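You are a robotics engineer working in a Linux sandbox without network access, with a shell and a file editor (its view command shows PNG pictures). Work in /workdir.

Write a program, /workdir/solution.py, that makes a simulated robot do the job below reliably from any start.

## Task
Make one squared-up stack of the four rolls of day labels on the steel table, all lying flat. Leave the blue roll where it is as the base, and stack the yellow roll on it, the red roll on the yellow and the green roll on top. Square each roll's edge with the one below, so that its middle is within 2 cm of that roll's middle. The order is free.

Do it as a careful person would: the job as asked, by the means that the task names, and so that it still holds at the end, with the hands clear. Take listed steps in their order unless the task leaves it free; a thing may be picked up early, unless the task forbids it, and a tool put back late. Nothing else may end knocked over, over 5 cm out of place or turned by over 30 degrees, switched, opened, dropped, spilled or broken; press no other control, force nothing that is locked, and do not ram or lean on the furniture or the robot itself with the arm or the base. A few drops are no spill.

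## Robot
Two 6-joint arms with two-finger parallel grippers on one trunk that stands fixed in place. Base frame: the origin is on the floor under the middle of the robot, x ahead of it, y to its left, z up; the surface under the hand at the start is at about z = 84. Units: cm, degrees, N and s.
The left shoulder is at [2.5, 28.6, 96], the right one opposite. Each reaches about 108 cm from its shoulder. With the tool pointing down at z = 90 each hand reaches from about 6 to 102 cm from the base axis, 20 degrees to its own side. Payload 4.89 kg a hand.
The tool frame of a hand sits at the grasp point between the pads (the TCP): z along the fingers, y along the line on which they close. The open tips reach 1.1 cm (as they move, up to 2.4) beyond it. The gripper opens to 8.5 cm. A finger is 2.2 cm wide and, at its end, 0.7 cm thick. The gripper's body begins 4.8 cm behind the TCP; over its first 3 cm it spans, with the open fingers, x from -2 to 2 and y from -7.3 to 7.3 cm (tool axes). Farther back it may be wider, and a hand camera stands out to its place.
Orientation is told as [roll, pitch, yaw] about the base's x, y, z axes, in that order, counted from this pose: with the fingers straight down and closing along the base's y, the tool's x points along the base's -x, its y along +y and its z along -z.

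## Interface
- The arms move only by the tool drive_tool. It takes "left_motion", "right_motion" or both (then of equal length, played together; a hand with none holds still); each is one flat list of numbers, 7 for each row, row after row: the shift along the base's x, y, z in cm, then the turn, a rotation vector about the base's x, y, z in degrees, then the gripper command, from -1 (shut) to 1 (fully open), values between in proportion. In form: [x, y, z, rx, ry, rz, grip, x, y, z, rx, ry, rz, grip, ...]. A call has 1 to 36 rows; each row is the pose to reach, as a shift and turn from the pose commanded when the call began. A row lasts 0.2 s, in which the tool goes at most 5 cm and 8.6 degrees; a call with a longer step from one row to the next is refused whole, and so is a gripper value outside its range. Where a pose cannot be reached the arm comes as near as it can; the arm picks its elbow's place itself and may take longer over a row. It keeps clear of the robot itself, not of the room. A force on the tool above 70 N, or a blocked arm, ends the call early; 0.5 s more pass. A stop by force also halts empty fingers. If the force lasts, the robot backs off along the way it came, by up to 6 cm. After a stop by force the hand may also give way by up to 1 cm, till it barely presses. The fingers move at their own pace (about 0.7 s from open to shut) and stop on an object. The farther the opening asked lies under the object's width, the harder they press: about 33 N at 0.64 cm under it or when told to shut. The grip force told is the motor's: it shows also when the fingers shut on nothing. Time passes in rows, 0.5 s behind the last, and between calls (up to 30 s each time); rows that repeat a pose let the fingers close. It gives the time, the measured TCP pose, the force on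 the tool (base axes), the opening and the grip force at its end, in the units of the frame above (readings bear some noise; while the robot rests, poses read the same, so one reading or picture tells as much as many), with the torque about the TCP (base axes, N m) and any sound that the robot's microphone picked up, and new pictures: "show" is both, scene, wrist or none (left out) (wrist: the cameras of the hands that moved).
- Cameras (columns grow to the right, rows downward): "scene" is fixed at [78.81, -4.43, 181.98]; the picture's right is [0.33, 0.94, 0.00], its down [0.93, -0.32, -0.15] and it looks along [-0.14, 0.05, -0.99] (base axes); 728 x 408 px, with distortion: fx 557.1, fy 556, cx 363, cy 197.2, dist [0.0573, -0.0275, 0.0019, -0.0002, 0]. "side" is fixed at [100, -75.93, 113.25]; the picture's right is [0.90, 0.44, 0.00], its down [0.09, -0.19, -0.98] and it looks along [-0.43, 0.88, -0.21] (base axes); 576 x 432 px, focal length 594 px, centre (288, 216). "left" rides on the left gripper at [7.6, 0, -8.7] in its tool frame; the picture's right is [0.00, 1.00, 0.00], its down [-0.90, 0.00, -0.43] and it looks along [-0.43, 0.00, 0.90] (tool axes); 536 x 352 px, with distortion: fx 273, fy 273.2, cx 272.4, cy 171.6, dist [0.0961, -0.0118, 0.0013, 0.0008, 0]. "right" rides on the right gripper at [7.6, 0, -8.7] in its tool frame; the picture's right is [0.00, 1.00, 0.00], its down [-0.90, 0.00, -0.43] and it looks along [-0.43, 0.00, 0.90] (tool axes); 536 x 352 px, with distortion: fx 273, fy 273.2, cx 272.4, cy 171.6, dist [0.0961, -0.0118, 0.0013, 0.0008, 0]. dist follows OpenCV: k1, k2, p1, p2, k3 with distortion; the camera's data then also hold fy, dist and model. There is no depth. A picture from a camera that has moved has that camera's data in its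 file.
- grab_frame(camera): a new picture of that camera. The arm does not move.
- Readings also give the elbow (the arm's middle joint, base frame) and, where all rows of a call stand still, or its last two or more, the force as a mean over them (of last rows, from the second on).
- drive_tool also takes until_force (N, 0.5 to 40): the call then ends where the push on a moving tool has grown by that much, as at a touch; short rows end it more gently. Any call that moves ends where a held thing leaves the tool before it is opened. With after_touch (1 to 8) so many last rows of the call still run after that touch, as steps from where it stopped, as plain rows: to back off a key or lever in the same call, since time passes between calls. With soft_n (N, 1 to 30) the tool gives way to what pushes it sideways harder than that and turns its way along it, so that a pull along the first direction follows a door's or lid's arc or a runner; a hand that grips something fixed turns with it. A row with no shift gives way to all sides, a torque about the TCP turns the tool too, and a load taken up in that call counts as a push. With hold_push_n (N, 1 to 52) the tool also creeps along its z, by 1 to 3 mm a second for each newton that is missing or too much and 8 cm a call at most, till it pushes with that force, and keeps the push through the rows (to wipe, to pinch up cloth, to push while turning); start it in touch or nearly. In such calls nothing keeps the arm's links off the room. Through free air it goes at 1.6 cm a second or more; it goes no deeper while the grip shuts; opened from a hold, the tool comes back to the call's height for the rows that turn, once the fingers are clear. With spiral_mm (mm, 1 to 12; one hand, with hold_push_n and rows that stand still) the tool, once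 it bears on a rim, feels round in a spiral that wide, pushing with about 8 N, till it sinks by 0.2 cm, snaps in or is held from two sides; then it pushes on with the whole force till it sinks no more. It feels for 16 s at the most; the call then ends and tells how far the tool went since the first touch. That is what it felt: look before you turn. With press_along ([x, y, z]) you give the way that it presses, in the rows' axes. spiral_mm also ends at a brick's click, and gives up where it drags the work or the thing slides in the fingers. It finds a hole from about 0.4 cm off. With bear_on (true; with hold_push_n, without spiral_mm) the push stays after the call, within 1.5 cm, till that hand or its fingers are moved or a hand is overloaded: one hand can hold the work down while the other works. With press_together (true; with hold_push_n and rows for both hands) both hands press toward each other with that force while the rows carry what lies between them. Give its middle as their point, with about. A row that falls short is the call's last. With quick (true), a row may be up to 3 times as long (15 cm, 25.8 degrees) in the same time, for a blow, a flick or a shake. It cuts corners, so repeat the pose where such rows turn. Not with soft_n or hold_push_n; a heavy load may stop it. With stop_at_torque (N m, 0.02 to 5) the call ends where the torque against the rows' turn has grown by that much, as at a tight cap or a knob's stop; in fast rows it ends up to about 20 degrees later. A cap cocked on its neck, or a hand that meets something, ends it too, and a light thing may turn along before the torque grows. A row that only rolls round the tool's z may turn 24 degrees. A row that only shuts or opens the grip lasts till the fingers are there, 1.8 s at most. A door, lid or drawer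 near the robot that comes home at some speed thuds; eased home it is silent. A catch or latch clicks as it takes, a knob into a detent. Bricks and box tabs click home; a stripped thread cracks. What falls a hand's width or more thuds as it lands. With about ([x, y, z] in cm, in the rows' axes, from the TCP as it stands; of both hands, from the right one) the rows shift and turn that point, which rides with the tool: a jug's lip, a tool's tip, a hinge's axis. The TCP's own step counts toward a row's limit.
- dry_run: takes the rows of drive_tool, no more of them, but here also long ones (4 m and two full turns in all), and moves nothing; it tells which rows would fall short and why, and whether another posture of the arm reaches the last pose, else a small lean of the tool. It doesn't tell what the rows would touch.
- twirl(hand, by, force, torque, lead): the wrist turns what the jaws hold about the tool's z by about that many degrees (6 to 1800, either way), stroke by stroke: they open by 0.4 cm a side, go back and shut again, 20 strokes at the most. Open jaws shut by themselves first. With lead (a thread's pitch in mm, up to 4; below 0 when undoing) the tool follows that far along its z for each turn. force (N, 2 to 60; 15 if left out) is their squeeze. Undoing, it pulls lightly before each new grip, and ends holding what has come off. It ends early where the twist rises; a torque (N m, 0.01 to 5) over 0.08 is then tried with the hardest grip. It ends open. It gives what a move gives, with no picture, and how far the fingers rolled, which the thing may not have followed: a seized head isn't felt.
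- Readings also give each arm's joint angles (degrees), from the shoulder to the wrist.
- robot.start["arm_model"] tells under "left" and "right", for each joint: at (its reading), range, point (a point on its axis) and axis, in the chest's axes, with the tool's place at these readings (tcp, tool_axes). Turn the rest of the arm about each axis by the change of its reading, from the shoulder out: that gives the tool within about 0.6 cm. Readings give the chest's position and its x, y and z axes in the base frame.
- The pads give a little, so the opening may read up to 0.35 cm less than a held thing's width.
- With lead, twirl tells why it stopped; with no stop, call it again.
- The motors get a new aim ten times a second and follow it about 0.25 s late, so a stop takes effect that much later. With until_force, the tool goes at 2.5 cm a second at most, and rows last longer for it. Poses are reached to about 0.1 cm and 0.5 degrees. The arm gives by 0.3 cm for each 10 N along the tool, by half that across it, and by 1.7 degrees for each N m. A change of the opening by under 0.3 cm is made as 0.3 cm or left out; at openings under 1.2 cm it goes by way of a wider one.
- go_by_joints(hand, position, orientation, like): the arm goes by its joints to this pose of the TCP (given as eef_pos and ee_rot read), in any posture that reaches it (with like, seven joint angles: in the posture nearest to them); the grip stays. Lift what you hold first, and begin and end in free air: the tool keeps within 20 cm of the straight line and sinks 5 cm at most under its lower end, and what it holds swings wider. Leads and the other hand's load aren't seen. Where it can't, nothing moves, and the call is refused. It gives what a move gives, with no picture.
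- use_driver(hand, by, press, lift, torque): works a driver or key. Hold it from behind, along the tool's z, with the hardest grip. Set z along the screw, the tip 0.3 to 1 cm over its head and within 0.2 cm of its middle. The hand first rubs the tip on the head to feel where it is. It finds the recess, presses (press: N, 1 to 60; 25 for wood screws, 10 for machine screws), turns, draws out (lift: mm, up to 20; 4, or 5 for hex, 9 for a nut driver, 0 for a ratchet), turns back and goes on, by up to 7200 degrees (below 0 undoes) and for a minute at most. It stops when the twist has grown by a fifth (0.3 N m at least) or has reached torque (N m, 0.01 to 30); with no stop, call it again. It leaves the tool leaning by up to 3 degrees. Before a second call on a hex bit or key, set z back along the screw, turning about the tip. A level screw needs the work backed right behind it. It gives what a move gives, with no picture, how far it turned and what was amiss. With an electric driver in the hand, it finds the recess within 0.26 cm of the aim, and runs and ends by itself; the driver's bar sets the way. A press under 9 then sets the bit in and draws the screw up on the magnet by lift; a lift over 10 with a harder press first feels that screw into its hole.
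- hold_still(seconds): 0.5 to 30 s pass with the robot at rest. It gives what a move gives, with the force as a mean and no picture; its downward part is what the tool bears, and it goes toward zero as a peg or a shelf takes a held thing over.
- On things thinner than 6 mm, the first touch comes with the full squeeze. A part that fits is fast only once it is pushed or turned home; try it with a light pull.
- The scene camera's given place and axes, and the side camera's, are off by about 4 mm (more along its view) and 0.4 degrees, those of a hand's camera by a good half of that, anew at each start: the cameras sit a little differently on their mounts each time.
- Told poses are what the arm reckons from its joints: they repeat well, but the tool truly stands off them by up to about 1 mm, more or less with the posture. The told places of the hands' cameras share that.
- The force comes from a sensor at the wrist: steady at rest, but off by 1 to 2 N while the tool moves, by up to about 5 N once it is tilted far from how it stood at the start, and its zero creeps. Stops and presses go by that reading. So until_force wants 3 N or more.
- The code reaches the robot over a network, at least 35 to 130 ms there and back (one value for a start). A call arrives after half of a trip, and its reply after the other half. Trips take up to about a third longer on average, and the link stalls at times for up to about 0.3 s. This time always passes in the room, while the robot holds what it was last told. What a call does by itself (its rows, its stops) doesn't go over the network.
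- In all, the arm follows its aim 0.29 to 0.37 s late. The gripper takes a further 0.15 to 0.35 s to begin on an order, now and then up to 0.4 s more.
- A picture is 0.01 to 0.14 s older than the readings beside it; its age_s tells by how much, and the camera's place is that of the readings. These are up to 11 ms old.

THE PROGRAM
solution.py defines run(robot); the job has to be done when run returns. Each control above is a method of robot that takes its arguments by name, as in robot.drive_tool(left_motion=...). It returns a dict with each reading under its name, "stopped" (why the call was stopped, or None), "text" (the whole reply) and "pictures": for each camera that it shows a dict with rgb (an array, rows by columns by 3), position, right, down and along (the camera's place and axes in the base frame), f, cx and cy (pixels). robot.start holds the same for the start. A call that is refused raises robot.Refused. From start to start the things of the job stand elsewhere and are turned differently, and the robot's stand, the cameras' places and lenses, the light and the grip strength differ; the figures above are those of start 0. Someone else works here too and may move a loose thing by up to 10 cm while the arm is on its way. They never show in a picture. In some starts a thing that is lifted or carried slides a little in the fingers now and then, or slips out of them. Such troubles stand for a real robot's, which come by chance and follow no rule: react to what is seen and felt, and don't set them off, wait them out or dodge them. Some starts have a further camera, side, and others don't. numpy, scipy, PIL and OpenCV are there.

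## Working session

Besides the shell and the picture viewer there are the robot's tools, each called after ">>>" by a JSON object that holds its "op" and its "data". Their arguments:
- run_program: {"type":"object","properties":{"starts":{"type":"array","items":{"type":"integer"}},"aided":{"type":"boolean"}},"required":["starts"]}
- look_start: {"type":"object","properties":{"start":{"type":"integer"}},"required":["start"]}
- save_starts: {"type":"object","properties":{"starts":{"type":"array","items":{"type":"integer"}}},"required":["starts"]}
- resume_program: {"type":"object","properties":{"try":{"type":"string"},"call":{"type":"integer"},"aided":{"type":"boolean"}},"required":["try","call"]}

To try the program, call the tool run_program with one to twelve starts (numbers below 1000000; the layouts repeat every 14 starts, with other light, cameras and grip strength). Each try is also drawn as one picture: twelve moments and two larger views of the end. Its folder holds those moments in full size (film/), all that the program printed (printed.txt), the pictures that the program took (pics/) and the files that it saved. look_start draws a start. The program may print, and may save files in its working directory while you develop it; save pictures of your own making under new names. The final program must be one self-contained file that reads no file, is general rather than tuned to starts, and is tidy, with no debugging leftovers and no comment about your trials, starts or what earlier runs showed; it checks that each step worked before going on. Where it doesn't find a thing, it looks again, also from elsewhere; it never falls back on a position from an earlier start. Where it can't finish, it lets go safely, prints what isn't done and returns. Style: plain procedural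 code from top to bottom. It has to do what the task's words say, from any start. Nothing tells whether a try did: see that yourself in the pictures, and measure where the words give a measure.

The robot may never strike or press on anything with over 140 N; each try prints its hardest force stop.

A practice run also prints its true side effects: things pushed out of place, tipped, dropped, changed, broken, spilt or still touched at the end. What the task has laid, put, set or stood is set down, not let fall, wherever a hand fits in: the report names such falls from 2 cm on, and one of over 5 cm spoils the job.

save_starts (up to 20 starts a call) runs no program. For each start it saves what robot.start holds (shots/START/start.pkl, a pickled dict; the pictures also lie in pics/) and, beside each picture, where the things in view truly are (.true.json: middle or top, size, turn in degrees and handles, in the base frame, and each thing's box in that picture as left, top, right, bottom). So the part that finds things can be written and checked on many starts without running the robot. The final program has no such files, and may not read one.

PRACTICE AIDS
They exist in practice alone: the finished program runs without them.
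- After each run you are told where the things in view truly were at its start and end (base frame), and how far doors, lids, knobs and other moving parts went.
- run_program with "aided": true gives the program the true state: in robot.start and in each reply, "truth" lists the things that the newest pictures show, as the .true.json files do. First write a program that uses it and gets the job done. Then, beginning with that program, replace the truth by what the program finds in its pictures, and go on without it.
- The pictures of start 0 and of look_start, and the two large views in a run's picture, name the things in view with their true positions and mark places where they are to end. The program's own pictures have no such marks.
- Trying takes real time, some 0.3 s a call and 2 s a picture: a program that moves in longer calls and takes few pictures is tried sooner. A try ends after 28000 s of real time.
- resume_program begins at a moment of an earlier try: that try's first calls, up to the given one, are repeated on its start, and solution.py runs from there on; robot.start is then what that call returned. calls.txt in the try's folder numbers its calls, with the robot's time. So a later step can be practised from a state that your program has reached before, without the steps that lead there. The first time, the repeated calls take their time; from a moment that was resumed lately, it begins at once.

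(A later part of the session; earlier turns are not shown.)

>>> {"op": "run_program", "data": {"starts": [1300,1301,1302,1303,1304,1305,1306,1307,1308,1309,1310,1311]}}

```text
start 1300: the program ran to its end; ended at 175 s after 64 calls; force stops 0; side effects: none; picture: runs/023_start1300/film.png
truly, at the start (base frame, cm): tuesday label roll middle [56.0, 35.4, 85.3], turned 40.0 degrees; monday label roll middle [81.0, 23.8, 85.3], turned 109.0 degrees; wednesday label roll middle [61.8, 49.7, 85.3], turned 15.0 degrees; friday label roll middle [99.9, 30.2, 85.3], turned -148.0 degrees
truly, at the end (base frame, cm): tuesday label roll middle [81.1, 23.7, 88.0], turned 100.0 degrees; monday label roll middle [81.0, 23.8, 85.3], turned 109.0 degrees; wednesday label roll middle [81.1, 23.7, 90.7], turned 29.0 degrees; friday label roll middle [81.1, 23.7, 93.4], turned 172.0 degrees
The four rolls are stacked.

start 1301: the program ran to its end; ended at 254 s after 90 calls; force stops 0; side effects: none; picture: runs/023_start1301/film.png
truly, at the start (base frame, cm): tuesday label roll middle [63.8, -24.4, 85.3], turned -155.0 degrees; monday label roll middle [95.2, -18.6, 85.3], turned 164.0 degrees; wednesday label roll middle [63.2, 10.9, 85.3], turned 167.0 degrees; friday label roll middle [105.3, 10.8, 85.3], turned 58.0 degrees
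truly, at the end (base frame, cm): tuesday label roll middle [95.2, -18.6, 88.0], turned 168.0 degrees; monday label roll middle [95.2, -18.6, 85.3], turned 164.0 degrees; wednesday label roll middle [95.2, -18.6, 90.7], turned -177.0 degrees; friday label roll middle [95.1, -18.7, 93.4], turned -17.0 degrees
The four rolls are stacked.

start 1302: the program ran to its end; ended at 206 s after 69 calls; force stops 0; side effects: none; picture: runs/023_start1302/film.png
truly, at the start (base frame, cm): tuesday label roll middle [63.8, -27.5, 85.3], turned 143.0 degrees; monday label roll middle [79.4, -18.0, 85.3], turned 107.0 degrees; wednesday label roll middle [86.3, 24.1, 85.3], turned -33.0 degrees; friday label roll middle [78.4, -0.4, 85.3], turned 28.0 degrees
truly, at the end (base frame, cm): tuesday label roll middle [79.4, -18.0, 88.0], turned 78.0 degrees; monday label roll middle [79.4, -18.0, 85.3], turned 107.0 degrees; wednesday label roll middle [79.5, -17.9, 90.7], turned -34.0 degrees; friday label roll middle [79.4, -18.0, 93.4], turned 28.0 degrees
The four rolls are stacked.

start 1303: the program ran to its end; ended at 230 s after 75 calls; force stops 0; side effects: none; picture: runs/023_start1303/film.png
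truly, at the start (base frame, cm): tuesday label roll middle [25.1, -70.6, 85.3], turned 25.0 degrees; monday label roll middle [39.0, -47.0, 85.3], turned 138.0 degrees; wednesday label roll middle [65.6, -27.3, 85.3], turned 157.0 degrees; friday label roll middle [58.2, -73.5, 85.3], turned 1.0 degrees; dishwasher lift door middle [96.1, 3.6, 112.1], slid to 0.0 (shut 0.0, open 44.0)
truly, at the end (base frame, cm): tuesday label roll middle [39.1, -47.0, 88.0], turned 46.0 degrees; monday label roll middle [39.0, -47.0, 85.3], turned 138.0 degrees; wednesday label roll middle [39.0, -47.0, 90.7], turned 157.0 degrees; friday label roll middle [39.1, -47.1, 93.4], turned 27.0 degrees; scrap sink spray lever middle [45.1, 52.2, 108.0], turned to 0.0 degrees (shut 0.0, open 50.0)
truly, parts that move: dishwasher lift door slides from 0 (shut) to 440 (open) mm: 0 at the start, 0 to 0 on the way, 0 at the end; scrap sink spray lever turns from 0 (shut) to 50 (open) degrees: 0 at the start, 0 to 0 on the way, 0 at the end
The four rolls are stacked.

start 1304: the program ran to its end; ended at 283 s after 104 calls; force stops 0; side effects: none; picture: runs/023_start1304/film.png
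truly, at the start (base frame, cm): tuesday label roll middle [76.5, -32.1, 85.3], turned -110.0 degrees; monday label roll middle [97.9, -12.1, 85.3], turned -114.0 degrees; wednesday label roll middle [70.9, 12.6, 85.3], turned 32.0 degrees; friday label roll middle [90.3, -36.6, 85.3], turned 134.0 degrees
truly, at the end (base frame, cm): tuesday label roll middle [97.8, -12.1, 88.0], turned -103.0 degrees; monday label roll middle [97.9, -12.1, 85.3], turned -114.0 degrees; wednesday label roll middle [97.8, -12.2, 90.7], turned 33.0 degrees; friday label roll middle [97.8, -12.3, 93.4], turned 133.0 degrees
The yellow roll slipped out of the fingers.
The red roll slipped out of the fingers.
The four rolls are stacked.

start 1305: the program ran to its end; ended at 286 s after 104 calls; force stops 0; side effects: none; picture: runs/023_start1305/film.png
truly, at the start (base frame, cm): tuesday label roll middle [92.5, -38.0, 85.3], turned -150.0 degrees; monday label roll middle [100.1, 11.5, 85.3], turned -54.0 degrees; wednesday label roll middle [85.0, 12.9, 85.3], turned 77.0 degrees; friday label roll middle [101.0, -13.1, 85.3], turned -149.0 degrees
truly, at the end (base frame, cm): tuesday label roll middle [100.0, 11.6, 88.0], turned -129.0 degrees; monday label roll middle [100.1, 11.5, 85.3], turned -54.0 degrees; wednesday label roll middle [100.0, 11.6, 90.7], turned 62.0 degrees; friday label roll middle [99.9, 11.6, 93.4], turned -75.0 degrees
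The yellow roll slipped out of the fingers.
The four rolls are stacked.

start 1306: the program ran to its end; ended at 177 s after 66 calls; force stops 0; side effects: none; picture: runs/023_start1306/film.png
truly, at the start (base frame, cm): tuesday label roll middle [81.9, 1.9, 85.3], turned -45.0 degrees; monday label roll middle [82.8, 33.7, 85.3], turned -139.0 degrees; wednesday label roll middle [68.2, 34.4, 85.3], turned -65.0 degrees; friday label roll middle [93.0, 17.4, 85.3], turned 52.0 degrees; dishwasher lift door middle [65.5, 75.5, 112.1], slid to 0.0 (shut 0.0, open 44.0)
truly, at the end (base frame, cm): tuesday label roll middle [82.8, 33.7, 88.0], turned 10.0 degrees; monday label roll middle [82.8, 33.7, 85.3], turned -139.0 degrees; wednesday label roll middle [82.8, 33.6, 90.7], turned -25.0 degrees; friday label roll middle [82.9, 33.6, 93.4], turned 96.0 degrees
truly, parts that move: dishwasher lift door slides from 0 (shut) to 440 (open) mm: 0 at the start, 0 to 0 on the way, 0 at the end
The four rolls are stacked.

start 1307: the program ran to its end; ended at 284 s after 105 calls; force stops 0; side effects: none; picture: runs/023_start1307/film.png
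truly, at the start (base frame, cm): tuesday label roll middle [83.0, -41.3, 85.3], turned -153.0 degrees; monday label roll middle [89.2, -29.1, 85.3], turned -150.0 degrees; wednesday label roll middle [62.2, 10.4, 85.3], turned 25.0 degrees; friday label roll middle [103.3, 4.2, 85.3], turned 118.0 degrees
truly, at the end (base frame, cm): tuesday label roll middle [89.2, -29.1, 88.0], turned 177.0 degrees; monday label roll middle [89.2, -29.1, 85.3], turned -150.0 degrees; wednesday label roll middle [89.2, -29.1, 90.7], turned 42.0 degrees; friday label roll middle [89.2, -29.1, 93.4], turned 43.0 degrees
The red roll slipped out of the fingers.
The four rolls are stacked.

start 1308: the program ran to its end; ended at 179 s after 67 calls; force stops 0; side effects: none; picture: runs/023_start1308/film.png
truly, at the start (base frame, cm): tuesday label roll middle [70.2, -30.9, 85.3], turned 174.0 degrees; monday label roll middle [87.7, 11.7, 85.3], turned 90.0 degrees; wednesday label roll middle [80.2, 1.8, 85.3], turned -86.0 degrees; friday label roll middle [97.2, 14.6, 85.3], turned 180.0 degrees
truly, at the end (base frame, cm): tuesday label roll middle [87.5, 11.8, 88.0], turned -169.0 degrees; monday label roll middle [87.7, 11.7, 85.3], turned 90.0 degrees; wednesday label roll middle [87.4, 11.9, 90.7], turned -112.0 degrees; friday label roll middle [87.5, 11.8, 93.4], turned 151.0 degrees
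The four rolls are stacked.

start 1309: the program ran to its end; ended at 200 s after 70 calls; force stops 0; side effects: none; picture: runs/023_start1309/film.png
truly, at the start (base frame, cm): tuesday label roll middle [80.4, -47.8, 85.3], turned -2.0 degrees; monday label roll middle [74.6, 10.0, 85.3], turned 161.0 degrees; wednesday label roll middle [93.2, 15.4, 85.3], turned 32.0 degrees; friday label roll middle [103.2, -26.9, 85.3], turned 99.0 degrees
truly, at the end (base frame, cm): tuesday label roll middle [74.6, 10.0, 88.0], turned -62.0 degrees; monday label roll middle [74.6, 10.0, 85.3], turned 161.0 degrees; wednesday label roll middle [74.6, 10.0, 90.7], turned 11.0 degrees; friday label roll middle [74.6, 10.0, 93.4], turned 119.0 degrees
The four rolls are stacked.

start 1310: the program ran to its end; ended at 191 s after 68 calls; force stops 0; side effects: none; picture: runs/023_start1310/film.png
truly, at the start (base frame, cm): tuesday label roll middle [82.8, -42.4, 85.3], turned -30.0 degrees; monday label roll middle [76.9, 12.5, 85.3], turned 43.0 degrees; wednesday label roll middle [96.2, 27.3, 85.3], turned 91.0 degrees; friday label roll middle [93.3, 4.6, 85.3], turned 166.0 degrees; dishwasher lift door middle [65.5, 75.5, 112.1], slid to 0.0 (shut 0.0, open 44.0)
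truly, at the end (base frame, cm): tuesday label roll middle [76.9, 12.5, 88.0], turned -4.0 degrees; monday label roll middle [76.9, 12.5, 85.3], turned 43.0 degrees; wednesday label roll middle [76.9, 12.4, 90.7], turned 82.0 degrees; friday label roll middle [76.8, 12.4, 93.4], turned -159.0 degrees
truly, parts that move: dishwasher lift door slides from 0 (shut) to 440 (open) mm: 0 at the start, 0 to 0 on the way, 0 at the end
The four rolls are stacked.

start 1311: the program ran to its end; ended at 279 s after 104 calls; force stops 0; side effects: none; picture: runs/023_start1311/film.png
truly, at the start (base frame, cm): tuesday label roll middle [69.1, -33.3, 85.3], turned -116.0 degrees; monday label roll middle [70.5, -9.2, 85.3], turned 124.0 degrees; wednesday label roll middle [77.1, 14.2, 85.3], turned 93.0 degrees; friday label roll middle [97.4, -14.0, 85.3], turned 19.0 degrees
truly, at the end (base frame, cm): tuesday label roll middle [70.5, -9.3, 88.0], turned -116.0 degrees; monday label roll middle [70.5, -9.2, 85.3], turned 124.0 degrees; wednesday label roll middle [70.5, -9.3, 90.7], turned 95.0 degrees; friday label roll middle [70.5, -9.3, 93.4], turned 59.0 degrees
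The red roll slipped out of the fingers.
The green roll slipped out of the fingers.
The four rolls are stacked.
```

>>> {"op": "run_program", "data": {"starts": [1312,1313,47001,47002,47003,47004,47005,47006,47007,47008,47009,47010]}}

```text
start 1312: the program ran to its end; ended at 180 s after 69 calls; force stops 0; side effects: none; picture: runs/024_start1312/film.png
truly, at the start (base frame, cm): tuesday label roll middle [81.4, -24.1, 85.3], turned -84.0 degrees; monday label roll middle [64.4, 4.4, 85.3], turned -121.0 degrees; wednesday label roll middle [80.5, 43.0, 85.3], turned 64.0 degrees; friday label roll middle [82.7, 16.5, 85.3], turned -77.0 degrees; dishwasher lift door middle [65.5, 80.5, 112.1], slid to 0.0 (shut 0.0, open 44.0)
truly, at the end (base frame, cm): tuesday label roll middle [64.3, 4.4, 88.0], turned -78.0 degrees; monday label roll middle [64.4, 4.4, 85.3], turned -121.0 degrees; wednesday label roll middle [64.2, 4.3, 90.7], turned -6.0 degrees; friday label roll middle [64.2, 4.3, 93.4], turned -78.0 degrees
truly, parts that move: dishwasher lift door slides from 0 (shut) to 440 (open) mm: 0 at the start, 0 to 0 on the way, 0 at the end
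The four rolls are stacked.

start 1313: the program ran to its end; ended at 205 s after 83 calls; force stops 0; side effects: none; picture: runs/024_start1313/film.png
truly, at the start (base frame, cm): tuesday label roll middle [79.1, -40.1, 85.3], turned -94.0 degrees; monday label roll middle [89.9, -26.7, 85.3], turned -132.0 degrees; wednesday label roll middle [78.5, 10.4, 85.3], turned 66.0 degrees; friday label roll middle [92.9, 4.8, 85.3], turned 124.0 degrees
truly, at the end (base frame, cm): tuesday label roll middle [89.9, -26.8, 88.0], turned -130.0 degrees; monday label roll middle [89.9, -26.7, 85.3], turned -132.0 degrees; wednesday label roll middle [89.9, -26.7, 90.7], turned 71.0 degrees; friday label roll middle [89.9, -26.7, 93.4], turned 122.0 degrees
The green roll slipped out of the fingers.
The four rolls are stacked.

start 47001: the program ran to its end; ended at 519 s after 208 calls; force stops 0; side effects: none; picture: runs/024_start47001/film.png
truly, at the start (base frame, cm): tuesday label roll middle [92.5, -38.0, 85.3], turned -150.0 degrees; monday label roll middle [100.1, 11.5, 85.3], turned -54.0 degrees; wednesday label roll middle [85.0, 12.9, 85.3], turned 77.0 degrees; friday label roll middle [101.0, -13.1, 85.3], turned -149.0 degrees
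truly, at the end (base frame, cm): tuesday label roll middle [100.1, 11.5, 88.0], turned -105.0 degrees; monday label roll middle [100.1, 11.5, 85.3], turned -54.0 degrees; wednesday label roll middle [100.0, 11.5, 90.7], turned 73.0 degrees; friday label roll middle [100.0, 11.6, 93.4], turned -70.0 degrees
The yellow roll slipped out of the fingers.
The yellow roll slipped out of the fingers.
The red roll slipped out of the fingers.
The red roll slipped out of the fingers.
The red roll slipped out of the fingers.
The green roll slipped out of the fingers.
The four rolls are stacked.

start 47002: the program ran to its end; ended at 175 s after 65 calls; force stops 0; side effects: none; picture: runs/024_start47002/film.png
truly, at the start (base frame, cm): tuesday label roll middle [81.9, 1.9, 85.3], turned -45.0 degrees; monday label roll middle [82.8, 33.7, 85.3], turned -139.0 degrees; wednesday label roll middle [68.2, 34.4, 85.3], turned -65.0 degrees; friday label roll middle [93.0, 17.4, 85.3], turned 52.0 degrees; dishwasher lift door middle [65.5, 75.5, 112.1], slid to 0.0 (shut 0.0, open 44.0)
truly, at the end (base frame, cm): tuesday label roll middle [82.8, 33.7, 88.0], turned -9.0 degrees; monday label roll middle [82.8, 33.7, 85.3], turned -139.0 degrees; wednesday label roll middle [82.7, 33.7, 90.7], turned -29.0 degrees; friday label roll middle [82.8, 33.7, 93.4], turned 102.0 degrees
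truly, parts that move: dishwasher lift door slides from 0 (shut) to 440 (open) mm: 0 at the start, 0 to 0 on the way, 0 at the end
The four rolls are stacked.

start 47003: the program ran to its end; ended at 229 s after 86 calls; force stops 0; side effects: none; picture: runs/024_start47003/film.png
truly, at the start (base frame, cm): tuesday label roll middle [83.0, -41.3, 85.3], turned -153.0 degrees; monday label roll middle [89.2, -29.1, 85.3], turned -150.0 degrees; wednesday label roll middle [62.2, 10.4, 85.3], turned 25.0 degrees; friday label roll middle [103.3, 4.2, 85.3], turned 118.0 degrees
truly, at the end (base frame, cm): tuesday label roll middle [89.1, -29.1, 88.0], turned 177.0 degrees; monday label roll middle [89.2, -29.1, 85.3], turned -150.0 degrees; wednesday label roll middle [89.1, -29.2, 90.7], turned 38.0 degrees; friday label roll middle [89.2, -29.3, 93.4], turned 61.0 degrees
The four rolls are stacked.

start 47004: the program ran to its end; ended at 252 s after 103 calls; force stops 0; side effects: none; picture: runs/024_start47004/film.png
truly, at the start (base frame, cm): tuesday label roll middle [70.2, -30.9, 85.3], turned 174.0 degrees; monday label roll middle [87.7, 11.7, 85.3], turned 90.0 degrees; wednesday label roll middle [80.2, 1.8, 85.3], turned -86.0 degrees; friday label roll middle [97.2, 14.6, 85.3], turned 180.0 degrees
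truly, at the end (base frame, cm): tuesday label roll middle [87.7, 11.7, 88.0], turned -165.0 degrees; monday label roll middle [87.7, 11.7, 85.3], turned 90.0 degrees; wednesday label roll middle [87.7, 11.7, 90.7], turned -112.0 degrees; friday label roll middle [87.6, 11.7, 93.4], turned -131.0 degrees
The yellow roll slipped out of the fingers.
The yellow roll slipped out of the fingers.
The four rolls are stacked.

start 47005: the program ran to its end; ended at 304 s after 112 calls; force stops 0; side effects: none; picture: runs/024_start47005/film.png
truly, at the start (base frame, cm): tuesday label roll middle [80.4, -47.8, 85.3], turned -2.0 degrees; monday label roll middle [74.6, 10.0, 85.3], turned 161.0 degrees; wednesday label roll middle [93.2, 15.4, 85.3], turned 32.0 degrees; friday label roll middle [103.2, -26.9, 85.3], turned 99.0 degrees
truly, at the end (base frame, cm): tuesday label roll middle [74.6, 10.0, 88.0], turned -55.0 degrees; monday label roll middle [74.6, 10.0, 85.3], turned 161.0 degrees; wednesday label roll middle [74.6, 10.0, 90.7], turned 12.0 degrees; friday label roll middle [74.6, 9.9, 93.4], turned 125.0 degrees
The yellow roll slipped out of the fingers.
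The green roll slipped out of the fingers.
The four rolls are stacked.

start 47006: the program ran to its end; ended at 179 s after 68 calls; force stops 0; side effects: none; picture: runs/024_start47006/film.png
truly, at the start (base frame, cm): tuesday label roll middle [82.8, -42.4, 85.3], turned -30.0 degrees; monday label roll middle [76.9, 12.5, 85.3], turned 43.0 degrees; wednesday label roll middle [96.2, 27.3, 85.3], turned 91.0 degrees; friday label roll middle [93.3, 4.6, 85.3], turned 166.0 degrees
truly, at the end (base frame, cm): tuesday label roll middle [76.9, 12.4, 88.0], turned -10.0 degrees; monday label roll middle [76.9, 12.5, 85.3], turned 43.0 degrees; wednesday label roll middle [76.9, 12.4, 90.7], turned 77.0 degrees; friday label roll middle [77.0, 12.5, 93.4], turned -160.0 degrees
The four rolls are stacked.

start 47007: the program ran to its end; ended at 185 s after 69 calls; force stops 0; side effects: none; picture: runs/024_start47007/film.png
truly, at the start (base frame, cm): tuesday label roll middle [69.1, -33.3, 85.3], turned -116.0 degrees; monday label roll middle [70.5, -9.2, 85.3], turned 124.0 degrees; wednesday label roll middle [77.1, 14.2, 85.3], turned 93.0 degrees; friday label roll middle [97.4, -14.0, 85.3], turned 19.0 degrees
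truly, at the end (base frame, cm): tuesday label roll middle [70.5, -9.3, 88.0], turned -116.0 degrees; monday label roll middle [70.5, -9.2, 85.3], turned 124.0 degrees; wednesday label roll middle [70.5, -9.3, 90.7], turned 98.0 degrees; friday label roll middle [70.5, -9.4, 93.4], turned 44.0 degrees
The four rolls are stacked.

start 47008: the program ran to its end; ended at 182 s after 69 calls; force stops 0; side effects: none; picture: runs/024_start47008/film.png
truly, at the start (base frame, cm): tuesday label roll middle [81.4, -24.1, 85.3], turned -83.0 degrees; monday label roll middle [64.4, 4.4, 85.3], turned -121.0 degrees; wednesday label roll middle [80.5, 43.0, 85.3], turned 64.0 degrees; friday label roll middle [82.7, 16.5, 85.3], turned -77.0 degrees
truly, at the end (base frame, cm): tuesday label roll middle [64.5, 4.4, 88.0], turned -84.0 degrees; monday label roll middle [64.4, 4.4, 85.3], turned -121.0 degrees; wednesday label roll middle [64.5, 4.3, 90.7], turned 129.0 degrees; friday label roll middle [64.5, 4.3, 93.4], turned -77.0 degrees
truly, parts that move: dishwasher lift door slides from 0 (shut) to 440 (open) mm: 0 at the start, 0 to 0 on the way, 0 at the end
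The four rolls are stacked.

start 47009: the program ran to its end; ended at 225 s after 84 calls; force stops 0; side effects: none; picture: runs/024_start47009/film.png
truly, at the start (base frame, cm): tuesday label roll middle [79.1, -40.1, 85.3], turned -94.0 degrees; monday label roll middle [89.9, -26.7, 85.3], turned -132.0 degrees; wednesday label roll middle [78.5, 10.4, 85.3], turned 66.0 degrees; friday label roll middle [92.9, 4.8, 85.3], turned 124.0 degrees
truly, at the end (base frame, cm): tuesday label roll middle [89.8, -26.7, 88.0], turned -129.0 degrees; monday label roll middle [89.9, -26.7, 85.3], turned -132.0 degrees; wednesday label roll middle [89.8, -26.7, 90.7], turned 67.0 degrees; friday label roll middle [89.8, -26.7, 93.4], turned 105.0 degrees
The four rolls are stacked.

start 47010: the program ran to its end; ended at 242 s after 98 calls; force stops 0; side effects: none; picture: runs/024_start47010/film.png
truly, at the start (base frame, cm): tuesday label roll middle [56.0, 35.4, 85.3], turned 40.0 degrees; monday label roll middle [81.0, 23.8, 85.3], turned 109.0 degrees; wednesday label roll middle [61.8, 49.6, 85.3], turned 14.0 degrees; friday label roll middle [99.9, 30.2, 85.3], turned -148.0 degrees
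truly, at the end (base frame, cm): tuesday label roll middle [81.0, 23.8, 88.0], turned 101.0 degrees; monday label roll middle [81.0, 23.8, 85.3], turned 109.0 degrees; wednesday label roll middle [81.0, 23.8, 90.7], turned 33.0 degrees; friday label roll middle [81.0, 23.7, 93.4], turned -178.0 degrees
The red roll slipped out of the fingers.
The green roll slipped out of the fingers.
The four rolls are stacked.
```

View /workdir/runs/023_start1305/film.png

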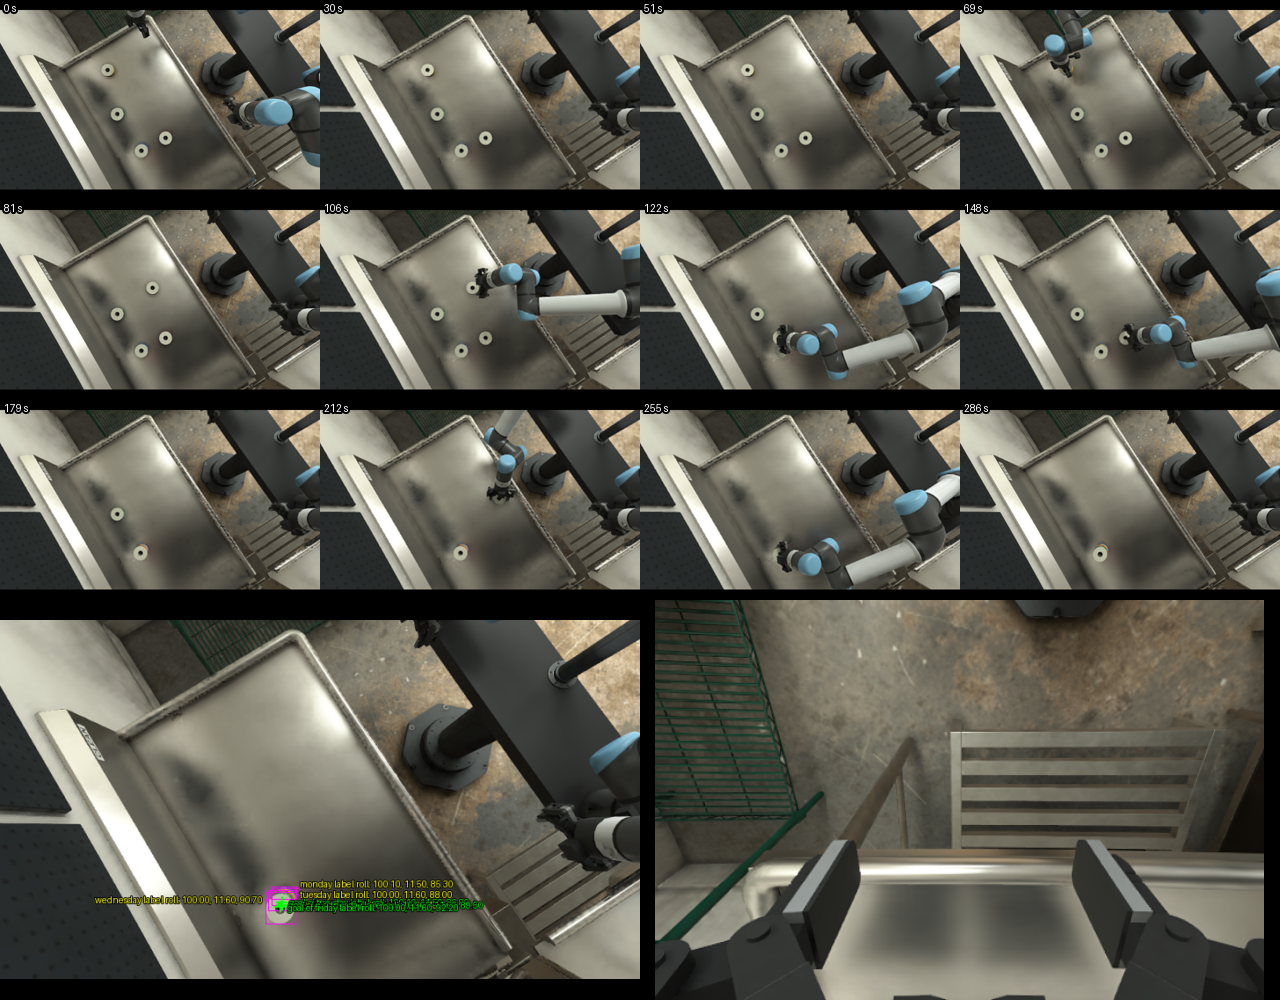

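>>> {"op": "run_program", "data": {"starts": [918273,550021,731904,260518,99173,384756,612349,805112,147259,473881,693017,328640]}}

```text
start 918273: the program ran to its end; ended at 341 s after 125 calls; force stops 0; side effects: none; picture: runs/025_start918273/film.png
truly, at the start (base frame, cm): tuesday label roll middle [63.8, -24.4, 85.3], turned -155.0 degrees; monday label roll middle [95.2, -18.6, 85.3], turned 164.0 degrees; wednesday label roll middle [63.2, 10.9, 85.3], turned 167.0 degrees; friday label roll middle [105.3, 10.8, 85.3], turned 58.0 degrees
truly, at the end (base frame, cm): tuesday label roll middle [95.1, -18.6, 88.0], turned 167.0 degrees; monday label roll middle [95.2, -18.6, 85.3], turned 164.0 degrees; wednesday label roll middle [95.1, -18.6, 90.7], turned -158.0 degrees; friday label roll middle [95.1, -18.6, 93.4], turned -23.0 degrees
The red roll slipped out of the fingers.
The green roll slipped out of the fingers.
The four rolls are stacked.

start 550021: the program ran to its end; ended at 280 s after 101 calls; force stops 0; side effects: none; picture: runs/025_start550021/film.png
truly, at the start (base frame, cm): tuesday label roll middle [92.5, -38.0, 85.3], turned -150.0 degrees; monday label roll middle [100.1, 11.5, 85.3], turned -54.0 degrees; wednesday label roll middle [85.0, 12.9, 85.3], turned 77.0 degrees; friday label roll middle [101.0, -13.1, 85.3], turned -149.0 degrees
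truly, at the end (base frame, cm): tuesday label roll middle [100.0, 11.5, 88.0], turned -103.0 degrees; monday label roll middle [100.1, 11.5, 85.3], turned -54.0 degrees; wednesday label roll middle [100.0, 11.4, 90.7], turned 67.0 degrees; friday label roll middle [99.9, 11.5, 93.4], turned -72.0 degrees
The four rolls are stacked.

start 731904: the program ran to its end; ended at 283 s after 119 calls; force stops 0; side effects: none; picture: runs/025_start731904/film.png
truly, at the start (base frame, cm): tuesday label roll middle [56.0, 35.4, 85.3], turned 40.0 degrees; monday label roll middle [81.0, 23.8, 85.3], turned 109.0 degrees; wednesday label roll middle [61.8, 49.7, 85.3], turned 15.0 degrees; friday label roll middle [99.9, 30.2, 85.3], turned -148.0 degrees
truly, at the end (base frame, cm): tuesday label roll middle [81.2, 23.8, 88.0], turned 129.0 degrees; monday label roll middle [81.0, 23.8, 85.3], turned 109.0 degrees; wednesday label roll middle [81.1, 23.8, 90.7], turned 95.0 degrees; friday label roll middle [81.1, 23.8, 93.4], turned 172.0 degrees
The yellow roll slipped out of the fingers.
The red roll slipped out of the fingers.
The red roll slipped out of the fingers.
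The four rolls are stacked.

start 260518: the program ran to its end; ended at 282 s after 109 calls; force stops 0; side effects: none; picture: runs/025_start260518/film.png
truly, at the start (base frame, cm): tuesday label roll middle [70.2, -30.9, 85.3], turned 174.0 degrees; monday label roll middle [87.7, 11.7, 85.3], turned 90.0 degrees; wednesday label roll middle [80.2, 1.8, 85.3], turned -86.0 degrees; friday label roll middle [97.2, 14.6, 85.3], turned 180.0 degrees
truly, at the end (base frame, cm): tuesday label roll middle [87.6, 11.7, 88.0], turned -169.0 degrees; monday label roll middle [87.7, 11.7, 85.3], turned 90.0 degrees; wednesday label roll middle [87.6, 11.7, 90.7], turned -145.0 degrees; friday label roll middle [87.6, 11.7, 93.4], turned -136.0 degrees
The yellow roll slipped out of the fingers.
The red roll slipped out of the fingers.
The four rolls are stacked.

start 99173: the program ran to its end; ended at 222 s after 84 calls; force stops 0; side effects: none; picture: runs/025_start99173/film.png
truly, at the start (base frame, cm): tuesday label roll middle [79.1, -40.1, 85.3], turned -94.0 degrees; monday label roll middle [89.9, -26.7, 85.3], turned -132.0 degrees; wednesday label roll middle [78.5, 10.4, 85.3], turned 66.0 degrees; friday label roll middle [92.9, 4.8, 85.3], turned 124.0 degrees
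truly, at the end (base frame, cm): tuesday label roll middle [89.9, -26.8, 88.0], turned -136.0 degrees; monday label roll middle [89.9, -26.7, 85.3], turned -132.0 degrees; wednesday label roll middle [90.0, -26.8, 90.7], turned 66.0 degrees; friday label roll middle [89.9, -26.8, 93.4], turned 108.0 degrees
The yellow roll slipped out of the fingers.
The four rolls are stacked.

start 384756: the program ran to its end; ended at 185 s after 68 calls; force stops 0; side effects: none; picture: runs/025_start384756/film.png
truly, at the start (base frame, cm): tuesday label roll middle [82.8, -42.4, 85.3], turned -30.0 degrees; monday label roll middle [76.9, 12.5, 85.3], turned 43.0 degrees; wednesday label roll middle [96.2, 27.3, 85.3], turned 91.0 degrees; friday label roll middle [93.3, 4.6, 85.3], turned 166.0 degrees; dishwasher lift door middle [65.5, 75.5, 112.1], slid to 0.0 (shut 0.0, open 44.0)
truly, at the end (base frame, cm): tuesday label roll middle [77.0, 12.5, 88.0], turned -9.0 degrees; monday label roll middle [76.9, 12.5, 85.3], turned 43.0 degrees; wednesday label roll middle [77.1, 12.4, 90.7], turned 87.0 degrees; friday label roll middle [77.1, 12.4, 93.4], turned -160.0 degrees
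truly, parts that move: dishwasher lift door slides from 0 (shut) to 440 (open) mm: 0 at the start, 0 to 0 on the way, 0 at the end
The four rolls are stacked.

start 612349: the program ran to its end; ended at 321 s after 121 calls; force stops 0; side effects: none; picture: runs/025_start612349/film.png
truly, at the start (base frame, cm): tuesday label roll middle [92.5, -38.0, 85.3], turned -150.0 degrees; monday label roll middle [100.1, 11.5, 85.3], turned -54.0 degrees; wednesday label roll middle [85.0, 12.9, 85.3], turned 77.0 degrees; friday label roll middle [101.0, -13.1, 85.3], turned -149.0 degrees
truly, at the end (base frame, cm): tuesday label roll middle [99.9, 11.5, 88.0], turned -131.0 degrees; monday label roll middle [100.1, 11.5, 85.3], turned -54.0 degrees; wednesday label roll middle [99.9, 11.7, 90.7], turned 67.0 degrees; friday label roll middle [100.0, 11.6, 93.4], turned -70.0 degrees
The yellow roll slipped out of the fingers.
The yellow roll slipped out of the fingers.
The four rolls are stacked.

start 805112: the program ran to its end; ended at 199 s after 70 calls; force stops 0; side effects: none; picture: runs/025_start805112/film.png
truly, at the start (base frame, cm): tuesday label roll middle [63.8, -27.5, 85.3], turned 143.0 degrees; monday label roll middle [79.4, -18.0, 85.3], turned 107.0 degrees; wednesday label roll middle [86.3, 24.1, 85.3], turned -33.0 degrees; friday label roll middle [78.4, -0.4, 85.3], turned 28.0 degrees
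truly, at the end (base frame, cm): tuesday label roll middle [79.4, -18.1, 88.0], turned 78.0 degrees; monday label roll middle [79.4, -18.0, 85.3], turned 107.0 degrees; wednesday label roll middle [79.4, -18.1, 90.7], turned -44.0 degrees; friday label roll middle [79.4, -18.0, 93.4], turned 28.0 degrees
The four rolls are stacked.

start 147259: the program ran to its end; ended at 199 s after 70 calls; force stops 0; side effects: none; picture: runs/025_start147259/film.png
truly, at the start (base frame, cm): tuesday label roll middle [80.4, -47.8, 85.3], turned -2.0 degrees; monday label roll middle [74.6, 10.0, 85.3], turned 161.0 degrees; wednesday label roll middle [93.2, 15.4, 85.3], turned 32.0 degrees; friday label roll middle [103.2, -26.9, 85.3], turned 99.0 degrees
truly, at the end (base frame, cm): tuesday label roll middle [74.6, 10.0, 88.0], turned -62.0 degrees; monday label roll middle [74.6, 10.0, 85.3], turned 161.0 degrees; wednesday label roll middle [74.6, 10.0, 90.7], turned 12.0 degrees; friday label roll middle [74.6, 9.9, 93.4], turned 120.0 degrees
The four rolls are stacked.

start 473881: the program ran to its end; ended at 235 s after 86 calls; force stops 0; side effects: none; picture: runs/025_start473881/film.png
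truly, at the start (base frame, cm): tuesday label roll middle [69.1, -33.3, 85.3], turned -116.0 degrees; monday label roll middle [70.5, -9.2, 85.3], turned 124.0 degrees; wednesday label roll middle [77.1, 14.2, 85.3], turned 93.0 degrees; friday label roll middle [97.4, -14.0, 85.3], turned 19.0 degrees
truly, at the end (base frame, cm): tuesday label roll middle [70.5, -9.2, 88.0], turned -113.0 degrees; monday label roll middle [70.5, -9.2, 85.3], turned 124.0 degrees; wednesday label roll middle [70.4, -9.2, 90.7], turned 88.0 degrees; friday label roll middle [70.4, -9.3, 93.4], turned 61.0 degrees
The green roll slipped out of the fingers.
The four rolls are stacked.

start 693017: the program ran to its end; ended at 279 s after 102 calls; force stops 0; side effects: none; picture: runs/025_start693017/film.png
truly, at the start (base frame, cm): tuesday label roll middle [92.5, -38.0, 85.3], turned -150.0 degrees; monday label roll middle [100.1, 11.5, 85.3], turned -54.0 degrees; wednesday label roll middle [85.0, 12.9, 85.3], turned 77.0 degrees; friday label roll middle [101.0, -13.1, 85.3], turned -149.0 degrees
truly, at the end (base frame, cm): tuesday label roll middle [100.1, 11.5, 88.0], turned -110.0 degrees; monday label roll middle [100.1, 11.5, 85.3], turned -54.0 degrees; wednesday label roll middle [100.0, 11.5, 90.7], turned 67.0 degrees; friday label roll middle [100.0, 11.6, 93.4], turned -78.0 degrees
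The four rolls are stacked.

start 328640: the program ran to its end; ended at 179 s after 68 calls; force stops 0; side effects: none; picture: runs/025_start328640/film.png
truly, at the start (base frame, cm): tuesday label roll middle [81.9, 1.9, 85.3], turned -45.0 degrees; monday label roll middle [82.8, 33.7, 85.3], turned -139.0 degrees; wednesday label roll middle [68.2, 34.4, 85.3], turned -65.0 degrees; friday label roll middle [93.0, 17.4, 85.3], turned 52.0 degrees; dishwasher lift door middle [65.5, 75.5, 112.1], slid to 0.0 (shut 0.0, open 44.0)
truly, at the end (base frame, cm): tuesday label roll middle [82.8, 33.6, 88.0], turned -30.0 degrees; monday label roll middle [82.8, 33.7, 85.3], turned -139.0 degrees; wednesday label roll middle [82.7, 33.6, 90.7], turned 1.0 degrees; friday label roll middle [82.7, 33.6, 93.4], turned 93.0 degrees
truly, parts that move: dishwasher lift door slides from 0 (shut) to 440 (open) mm: 0 at the start, 0 to 0 on the way, 0 at the end
The four rolls are stacked.
```

>>> {"op": "run_program", "data": {"starts": [200001,200002,200003,200004,200005,200006,200007,200008,200009,200010,200011,200012]}}

```text
start 200001: the program ran to its end; ended at 175 s after 65 calls; force stops 0; side effects: none; picture: runs/026_start200001/film.png
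truly, at the start (base frame, cm): tuesday label roll middle [79.1, -40.1, 85.3], turned -94.0 degrees; monday label roll middle [89.9, -26.7, 85.3], turned -132.0 degrees; wednesday label roll middle [78.5, 10.4, 85.3], turned 66.0 degrees; friday label roll middle [92.9, 4.8, 85.3], turned 124.0 degrees
truly, at the end (base frame, cm): tuesday label roll middle [89.9, -26.7, 88.0], turned -124.0 degrees; monday label roll middle [89.9, -26.7, 85.3], turned -132.0 degrees; wednesday label roll middle [89.9, -26.6, 90.7], turned 66.0 degrees; friday label roll middle [89.8, -26.7, 93.4], turned 110.0 degrees
The four rolls are stacked.

start 200002: the program ran to its end; ended at 173 s after 66 calls; force stops 0; side effects: none; picture: runs/026_start200002/film.png
truly, at the start (base frame, cm): tuesday label roll middle [56.0, 35.4, 85.3], turned 40.0 degrees; monday label roll middle [81.0, 23.8, 85.3], turned 109.0 degrees; wednesday label roll middle [61.8, 49.6, 85.3], turned 14.0 degrees; friday label roll middle [99.9, 30.2, 85.3], turned -148.0 degrees
truly, at the end (base frame, cm): tuesday label roll middle [81.1, 23.7, 88.0], turned 101.0 degrees; monday label roll middle [81.0, 23.8, 85.3], turned 109.0 degrees; wednesday label roll middle [81.1, 23.7, 90.7], turned 45.0 degrees; friday label roll middle [81.0, 23.7, 93.4], turned 176.0 degrees
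The four rolls are stacked.

start 200003: the program ran to its end; ended at 299 s after 112 calls; force stops 0; side effects: none; picture: runs/026_start200003/film.png
truly, at the start (base frame, cm): tuesday label roll middle [63.8, -24.4, 85.3], turned -155.0 degrees; monday label roll middle [95.2, -18.6, 85.3], turned 164.0 degrees; wednesday label roll middle [63.2, 10.9, 85.3], turned 167.0 degrees; friday label roll middle [105.3, 10.8, 85.3], turned 58.0 degrees
truly, at the end (base frame, cm): tuesday label roll middle [95.1, -18.6, 88.0], turned 171.0 degrees; monday label roll middle [95.2, -18.6, 85.3], turned 164.0 degrees; wednesday label roll middle [95.1, -18.7, 90.7], turned -178.0 degrees; friday label roll middle [95.0, -18.7, 93.4], turned -35.0 degrees
The green roll slipped out of the fingers.
The four rolls are stacked.

start 200004: the program ran to its end; ended at 182 s after 69 calls; force stops 0; side effects: none; picture: runs/026_start200004/film.png
truly, at the start (base frame, cm): tuesday label roll middle [63.8, -27.5, 85.3], turned 143.0 degrees; monday label roll middle [79.4, -18.0, 85.3], turned 107.0 degrees; wednesday label roll middle [86.3, 24.1, 85.3], turned -33.0 degrees; friday label roll middle [78.4, -0.4, 85.3], turned 28.0 degrees
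truly, at the end (base frame, cm): tuesday label roll middle [79.3, -18.0, 88.0], turned 78.0 degrees; monday label roll middle [79.4, -18.0, 85.3], turned 107.0 degrees; wednesday label roll middle [79.3, -18.1, 90.7], turned -33.0 degrees; friday label roll middle [79.2, -18.1, 93.4], turned 28.0 degrees
The four rolls are stacked.

start 200005: the program ran to its end; ended at 297 s after 107 calls; force stops 0; side effects: none; picture: runs/026_start200005/film.png
truly, at the start (base frame, cm): tuesday label roll middle [25.1, -70.6, 85.3], turned 25.0 degrees; monday label roll middle [39.0, -47.0, 85.3], turned 138.0 degrees; wednesday label roll middle [65.6, -27.3, 85.3], turned 157.0 degrees; friday label roll middle [58.2, -73.5, 85.3], turned 1.0 degrees
truly, at the end (base frame, cm): tuesday label roll middle [39.0, -47.1, 88.0], turned 48.0 degrees; monday label roll middle [39.0, -47.0, 85.3], turned 138.0 degrees; wednesday label roll middle [39.1, -47.1, 90.7], turned 133.0 degrees; friday label roll middle [39.2, -47.1, 93.4], turned 39.0 degrees
The green roll slipped out of the fingers.
The green roll slipped out of the fingers.
The four rolls are stacked.

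start 200006: the program ran to its end; ended at 202 s after 81 calls; force stops 0; side effects: none; picture: runs/026_start200006/film.png
truly, at the start (base frame, cm): tuesday label roll middle [76.5, -32.1, 85.3], turned -110.0 degrees; monday label roll middle [97.9, -12.1, 85.3], turned -114.0 degrees; wednesday label roll middle [70.9, 12.6, 85.3], turned 32.0 degrees; friday label roll middle [90.3, -36.6, 85.3], turned 134.0 degrees
truly, at the end (base frame, cm): tuesday label roll middle [97.8, -12.1, 88.0], turned -125.0 degrees; monday label roll middle [97.9, -12.1, 85.3], turned -114.0 degrees; wednesday label roll middle [97.8, -12.2, 90.7], turned 32.0 degrees; friday label roll middle [97.8, -12.1, 93.4], turned 130.0 degrees
The green roll slipped out of the fingers.
The four rolls are stacked.

start 200007: the program ran to its end; ended at 268 s after 101 calls; force stops 0; side effects: none; picture: runs/026_start200007/film.png
truly, at the start (base frame, cm): tuesday label roll middle [92.5, -38.0, 85.3], turned -150.0 degrees; monday label roll middle [100.1, 11.5, 85.3], turned -54.0 degrees; wednesday label roll middle [85.0, 12.9, 85.3], turned 77.0 degrees; friday label roll middle [101.0, -13.1, 85.3], turned -149.0 degrees
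truly, at the end (base frame, cm): tuesday label roll middle [100.1, 11.5, 88.0], turned -104.0 degrees; monday label roll middle [100.1, 11.5, 85.3], turned -54.0 degrees; wednesday label roll middle [100.0, 11.5, 90.7], turned 70.0 degrees; friday label roll middle [99.9, 11.4, 93.4], turned -71.0 degrees
The four rolls are stacked.

start 200008: the program ran to its end; ended at 174 s after 68 calls; force stops 0; side effects: none; picture: runs/026_start200008/film.png
truly, at the start (base frame, cm): tuesday label roll middle [81.9, 1.9, 85.3], turned -45.0 degrees; monday label roll middle [82.8, 33.7, 85.3], turned -139.0 degrees; wednesday label roll middle [68.2, 34.4, 85.3], turned -65.0 degrees; friday label roll middle [93.0, 17.4, 85.3], turned 52.0 degrees; dishwasher lift door middle [65.5, 75.5, 112.1], slid to 0.0 (shut 0.0, open 44.0)
truly, at the end (base frame, cm): tuesday label roll middle [82.8, 33.7, 88.0], turned 5.0 degrees; monday label roll middle [82.8, 33.7, 85.3], turned -139.0 degrees; wednesday label roll middle [82.9, 33.6, 90.7], turned -15.0 degrees; friday label roll middle [82.9, 33.6, 93.4], turned 97.0 degrees
truly, parts that move: dishwasher lift door slides from 0 (shut) to 440 (open) mm: 0 at the start, 0 to 0 on the way, 0 at the end
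The four rolls are stacked.

start 200009: the program ran to its end; ended at 235 s after 86 calls; force stops 0; side effects: none; picture: runs/026_start200009/film.png
truly, at the start (base frame, cm): tuesday label roll middle [83.0, -41.3, 85.3], turned -153.0 degrees; monday label roll middle [89.2, -29.1, 85.3], turned -150.0 degrees; wednesday label roll middle [62.2, 10.4, 85.3], turned 25.0 degrees; friday label roll middle [103.3, 4.2, 85.3], turned 118.0 degrees
truly, at the end (base frame, cm): tuesday label roll middle [89.2, -29.0, 88.0], turned 177.0 degrees; monday label roll middle [89.2, -29.1, 85.3], turned -150.0 degrees; wednesday label roll middle [89.2, -29.1, 90.7], turned 44.0 degrees; friday label roll middle [89.3, -29.0, 93.4], turned 60.0 degrees
The four rolls are stacked.

start 200010: the program ran to its end; ended at 235 s after 88 calls; force stops 0; side effects: none; picture: runs/026_start200010/film.png
truly, at the start (base frame, cm): tuesday label roll middle [70.2, -30.9, 85.3], turned 174.0 degrees; monday label roll middle [87.7, 11.7, 85.3], turned 90.0 degrees; wednesday label roll middle [80.2, 1.8, 85.3], turned -86.0 degrees; friday label roll middle [97.2, 14.6, 85.3], turned 180.0 degrees
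truly, at the end (base frame, cm): tuesday label roll middle [87.7, 11.7, 88.0], turned -171.0 degrees; monday label roll middle [87.7, 11.7, 85.3], turned 90.0 degrees; wednesday label roll middle [87.6, 11.7, 90.7], turned -113.0 degrees; friday label roll middle [87.5, 11.7, 93.4], turned 150.0 degrees
truly, parts that move: dishwasher lift door slides from 0 (shut) to 440 (open) mm: 0 at the start, 0 to 0 on the way, 0 at the end
The green roll slipped out of the fingers.
The four rolls are stacked.

start 200011: the program ran to its end; ended at 251 s after 89 calls; force stops 0; side effects: none; picture: runs/026_start200011/film.png
truly, at the start (base frame, cm): tuesday label roll middle [80.4, -47.8, 85.3], turned -2.0 degrees; monday label roll middle [74.6, 10.0, 85.3], turned 161.0 degrees; wednesday label roll middle [93.2, 15.4, 85.3], turned 32.0 degrees; friday label roll middle [103.2, -26.9, 85.3], turned 99.0 degrees
truly, at the end (base frame, cm): tuesday label roll middle [74.6, 10.0, 88.0], turned -60.0 degrees; monday label roll middle [74.6, 10.0, 85.3], turned 161.0 degrees; wednesday label roll middle [74.6, 9.9, 90.7], turned 10.0 degrees; friday label roll middle [74.4, 9.8, 93.4], turned 112.0 degrees
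The red roll slipped out of the fingers.
The four rolls are stacked.

start 200012: the program ran to its end; ended at 173 s after 68 calls; force stops 0; side effects: none; picture: runs/026_start200012/film.png
truly, at the start (base frame, cm): tuesday label roll middle [82.8, -42.4, 85.3], turned -30.0 degrees; monday label roll middle [76.9, 12.5, 85.3], turned 43.0 degrees; wednesday label roll middle [96.2, 27.3, 85.3], turned 91.0 degrees; friday label roll middle [93.3, 4.6, 85.3], turned 166.0 degrees
truly, at the end (base frame, cm): tuesday label roll middle [76.9, 12.4, 88.0], turned -2.0 degrees; monday label roll middle [76.9, 12.5, 85.3], turned 43.0 degrees; wednesday label roll middle [76.9, 12.5, 90.7], turned 81.0 degrees; friday label roll middle [76.9, 12.5, 93.4], turned -160.0 degrees
The four rolls are stacked.
```

```bash
cd /workdir && cmp core.py solution.py && echo "solution == debug-free core"; ls -d runs/02[3-6]_* | wc -l; echo slips: $(cat runs/02[3-6]_*/printed.txt | grep -c slipped) in $(grep -l slipped runs/02[3-6]_*/printed.txt | wc -l) tries; cat runs/02[3-6]_*/printed.txt | sort | uniq -c; grep -n "^import\|^from" solution.py; grep -n -i "start [0-9]\|trial\|debug\|todo" solution.py
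```

```text
solution == debug-free core
48
slips: 36 in 20 tries
     48 The four rolls are stacked.
     12 The green roll slipped out of the fingers.
     12 The red roll slipped out of the fingers.
     12 The yellow roll slipped out of the fingers.
9:from itertools import product
11:import cv2
12:import numpy as np
13:from scipy.ndimage import gaussian_filter1d, maximum_filter
14:from scipy.optimize import least_squares
15:from scipy.spatial.transform import Rotation
```

View /workdir/runs/026_start200011/film.png

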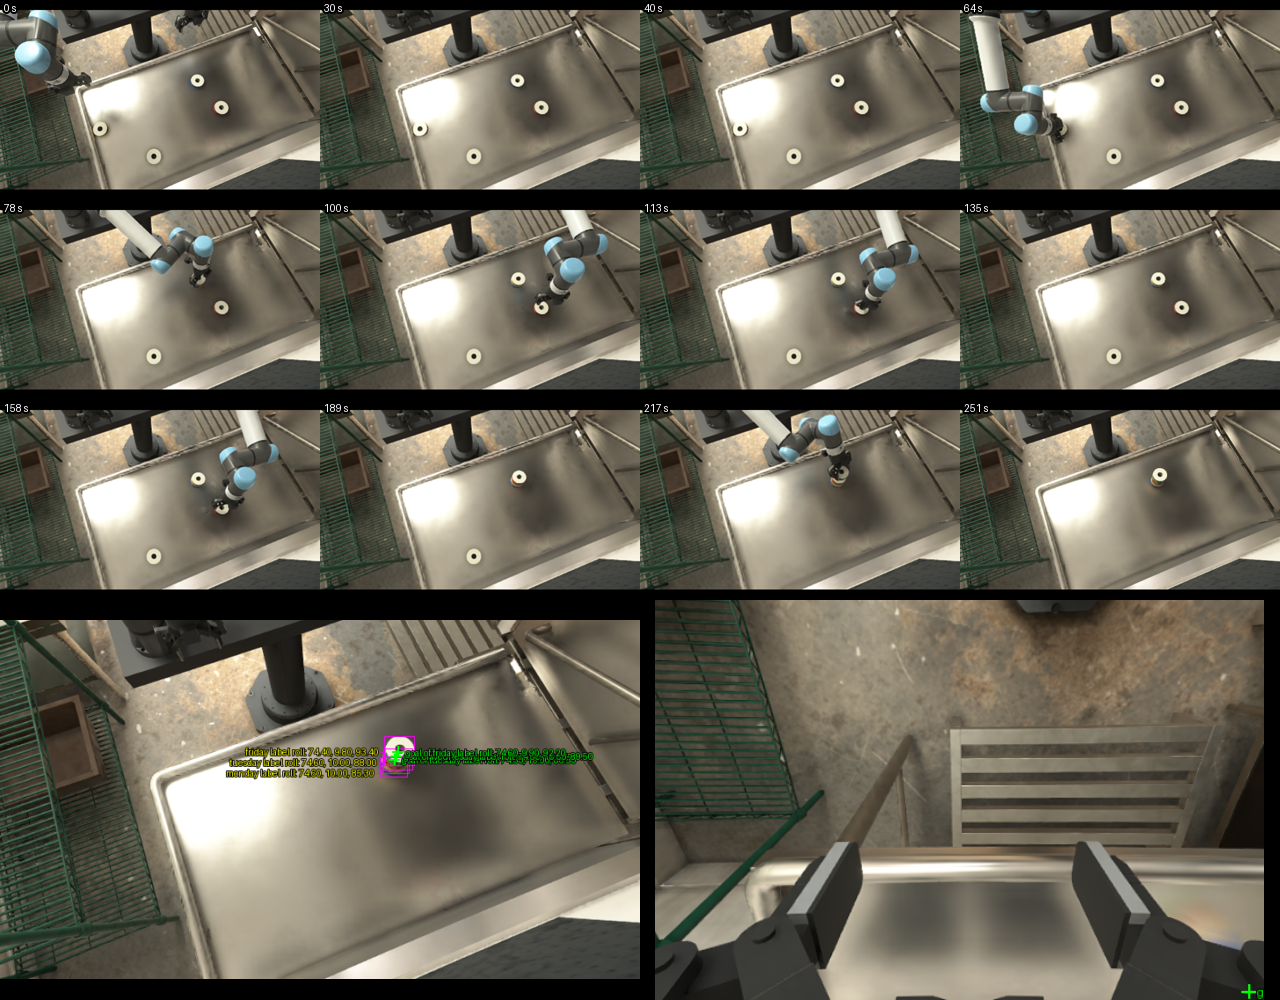

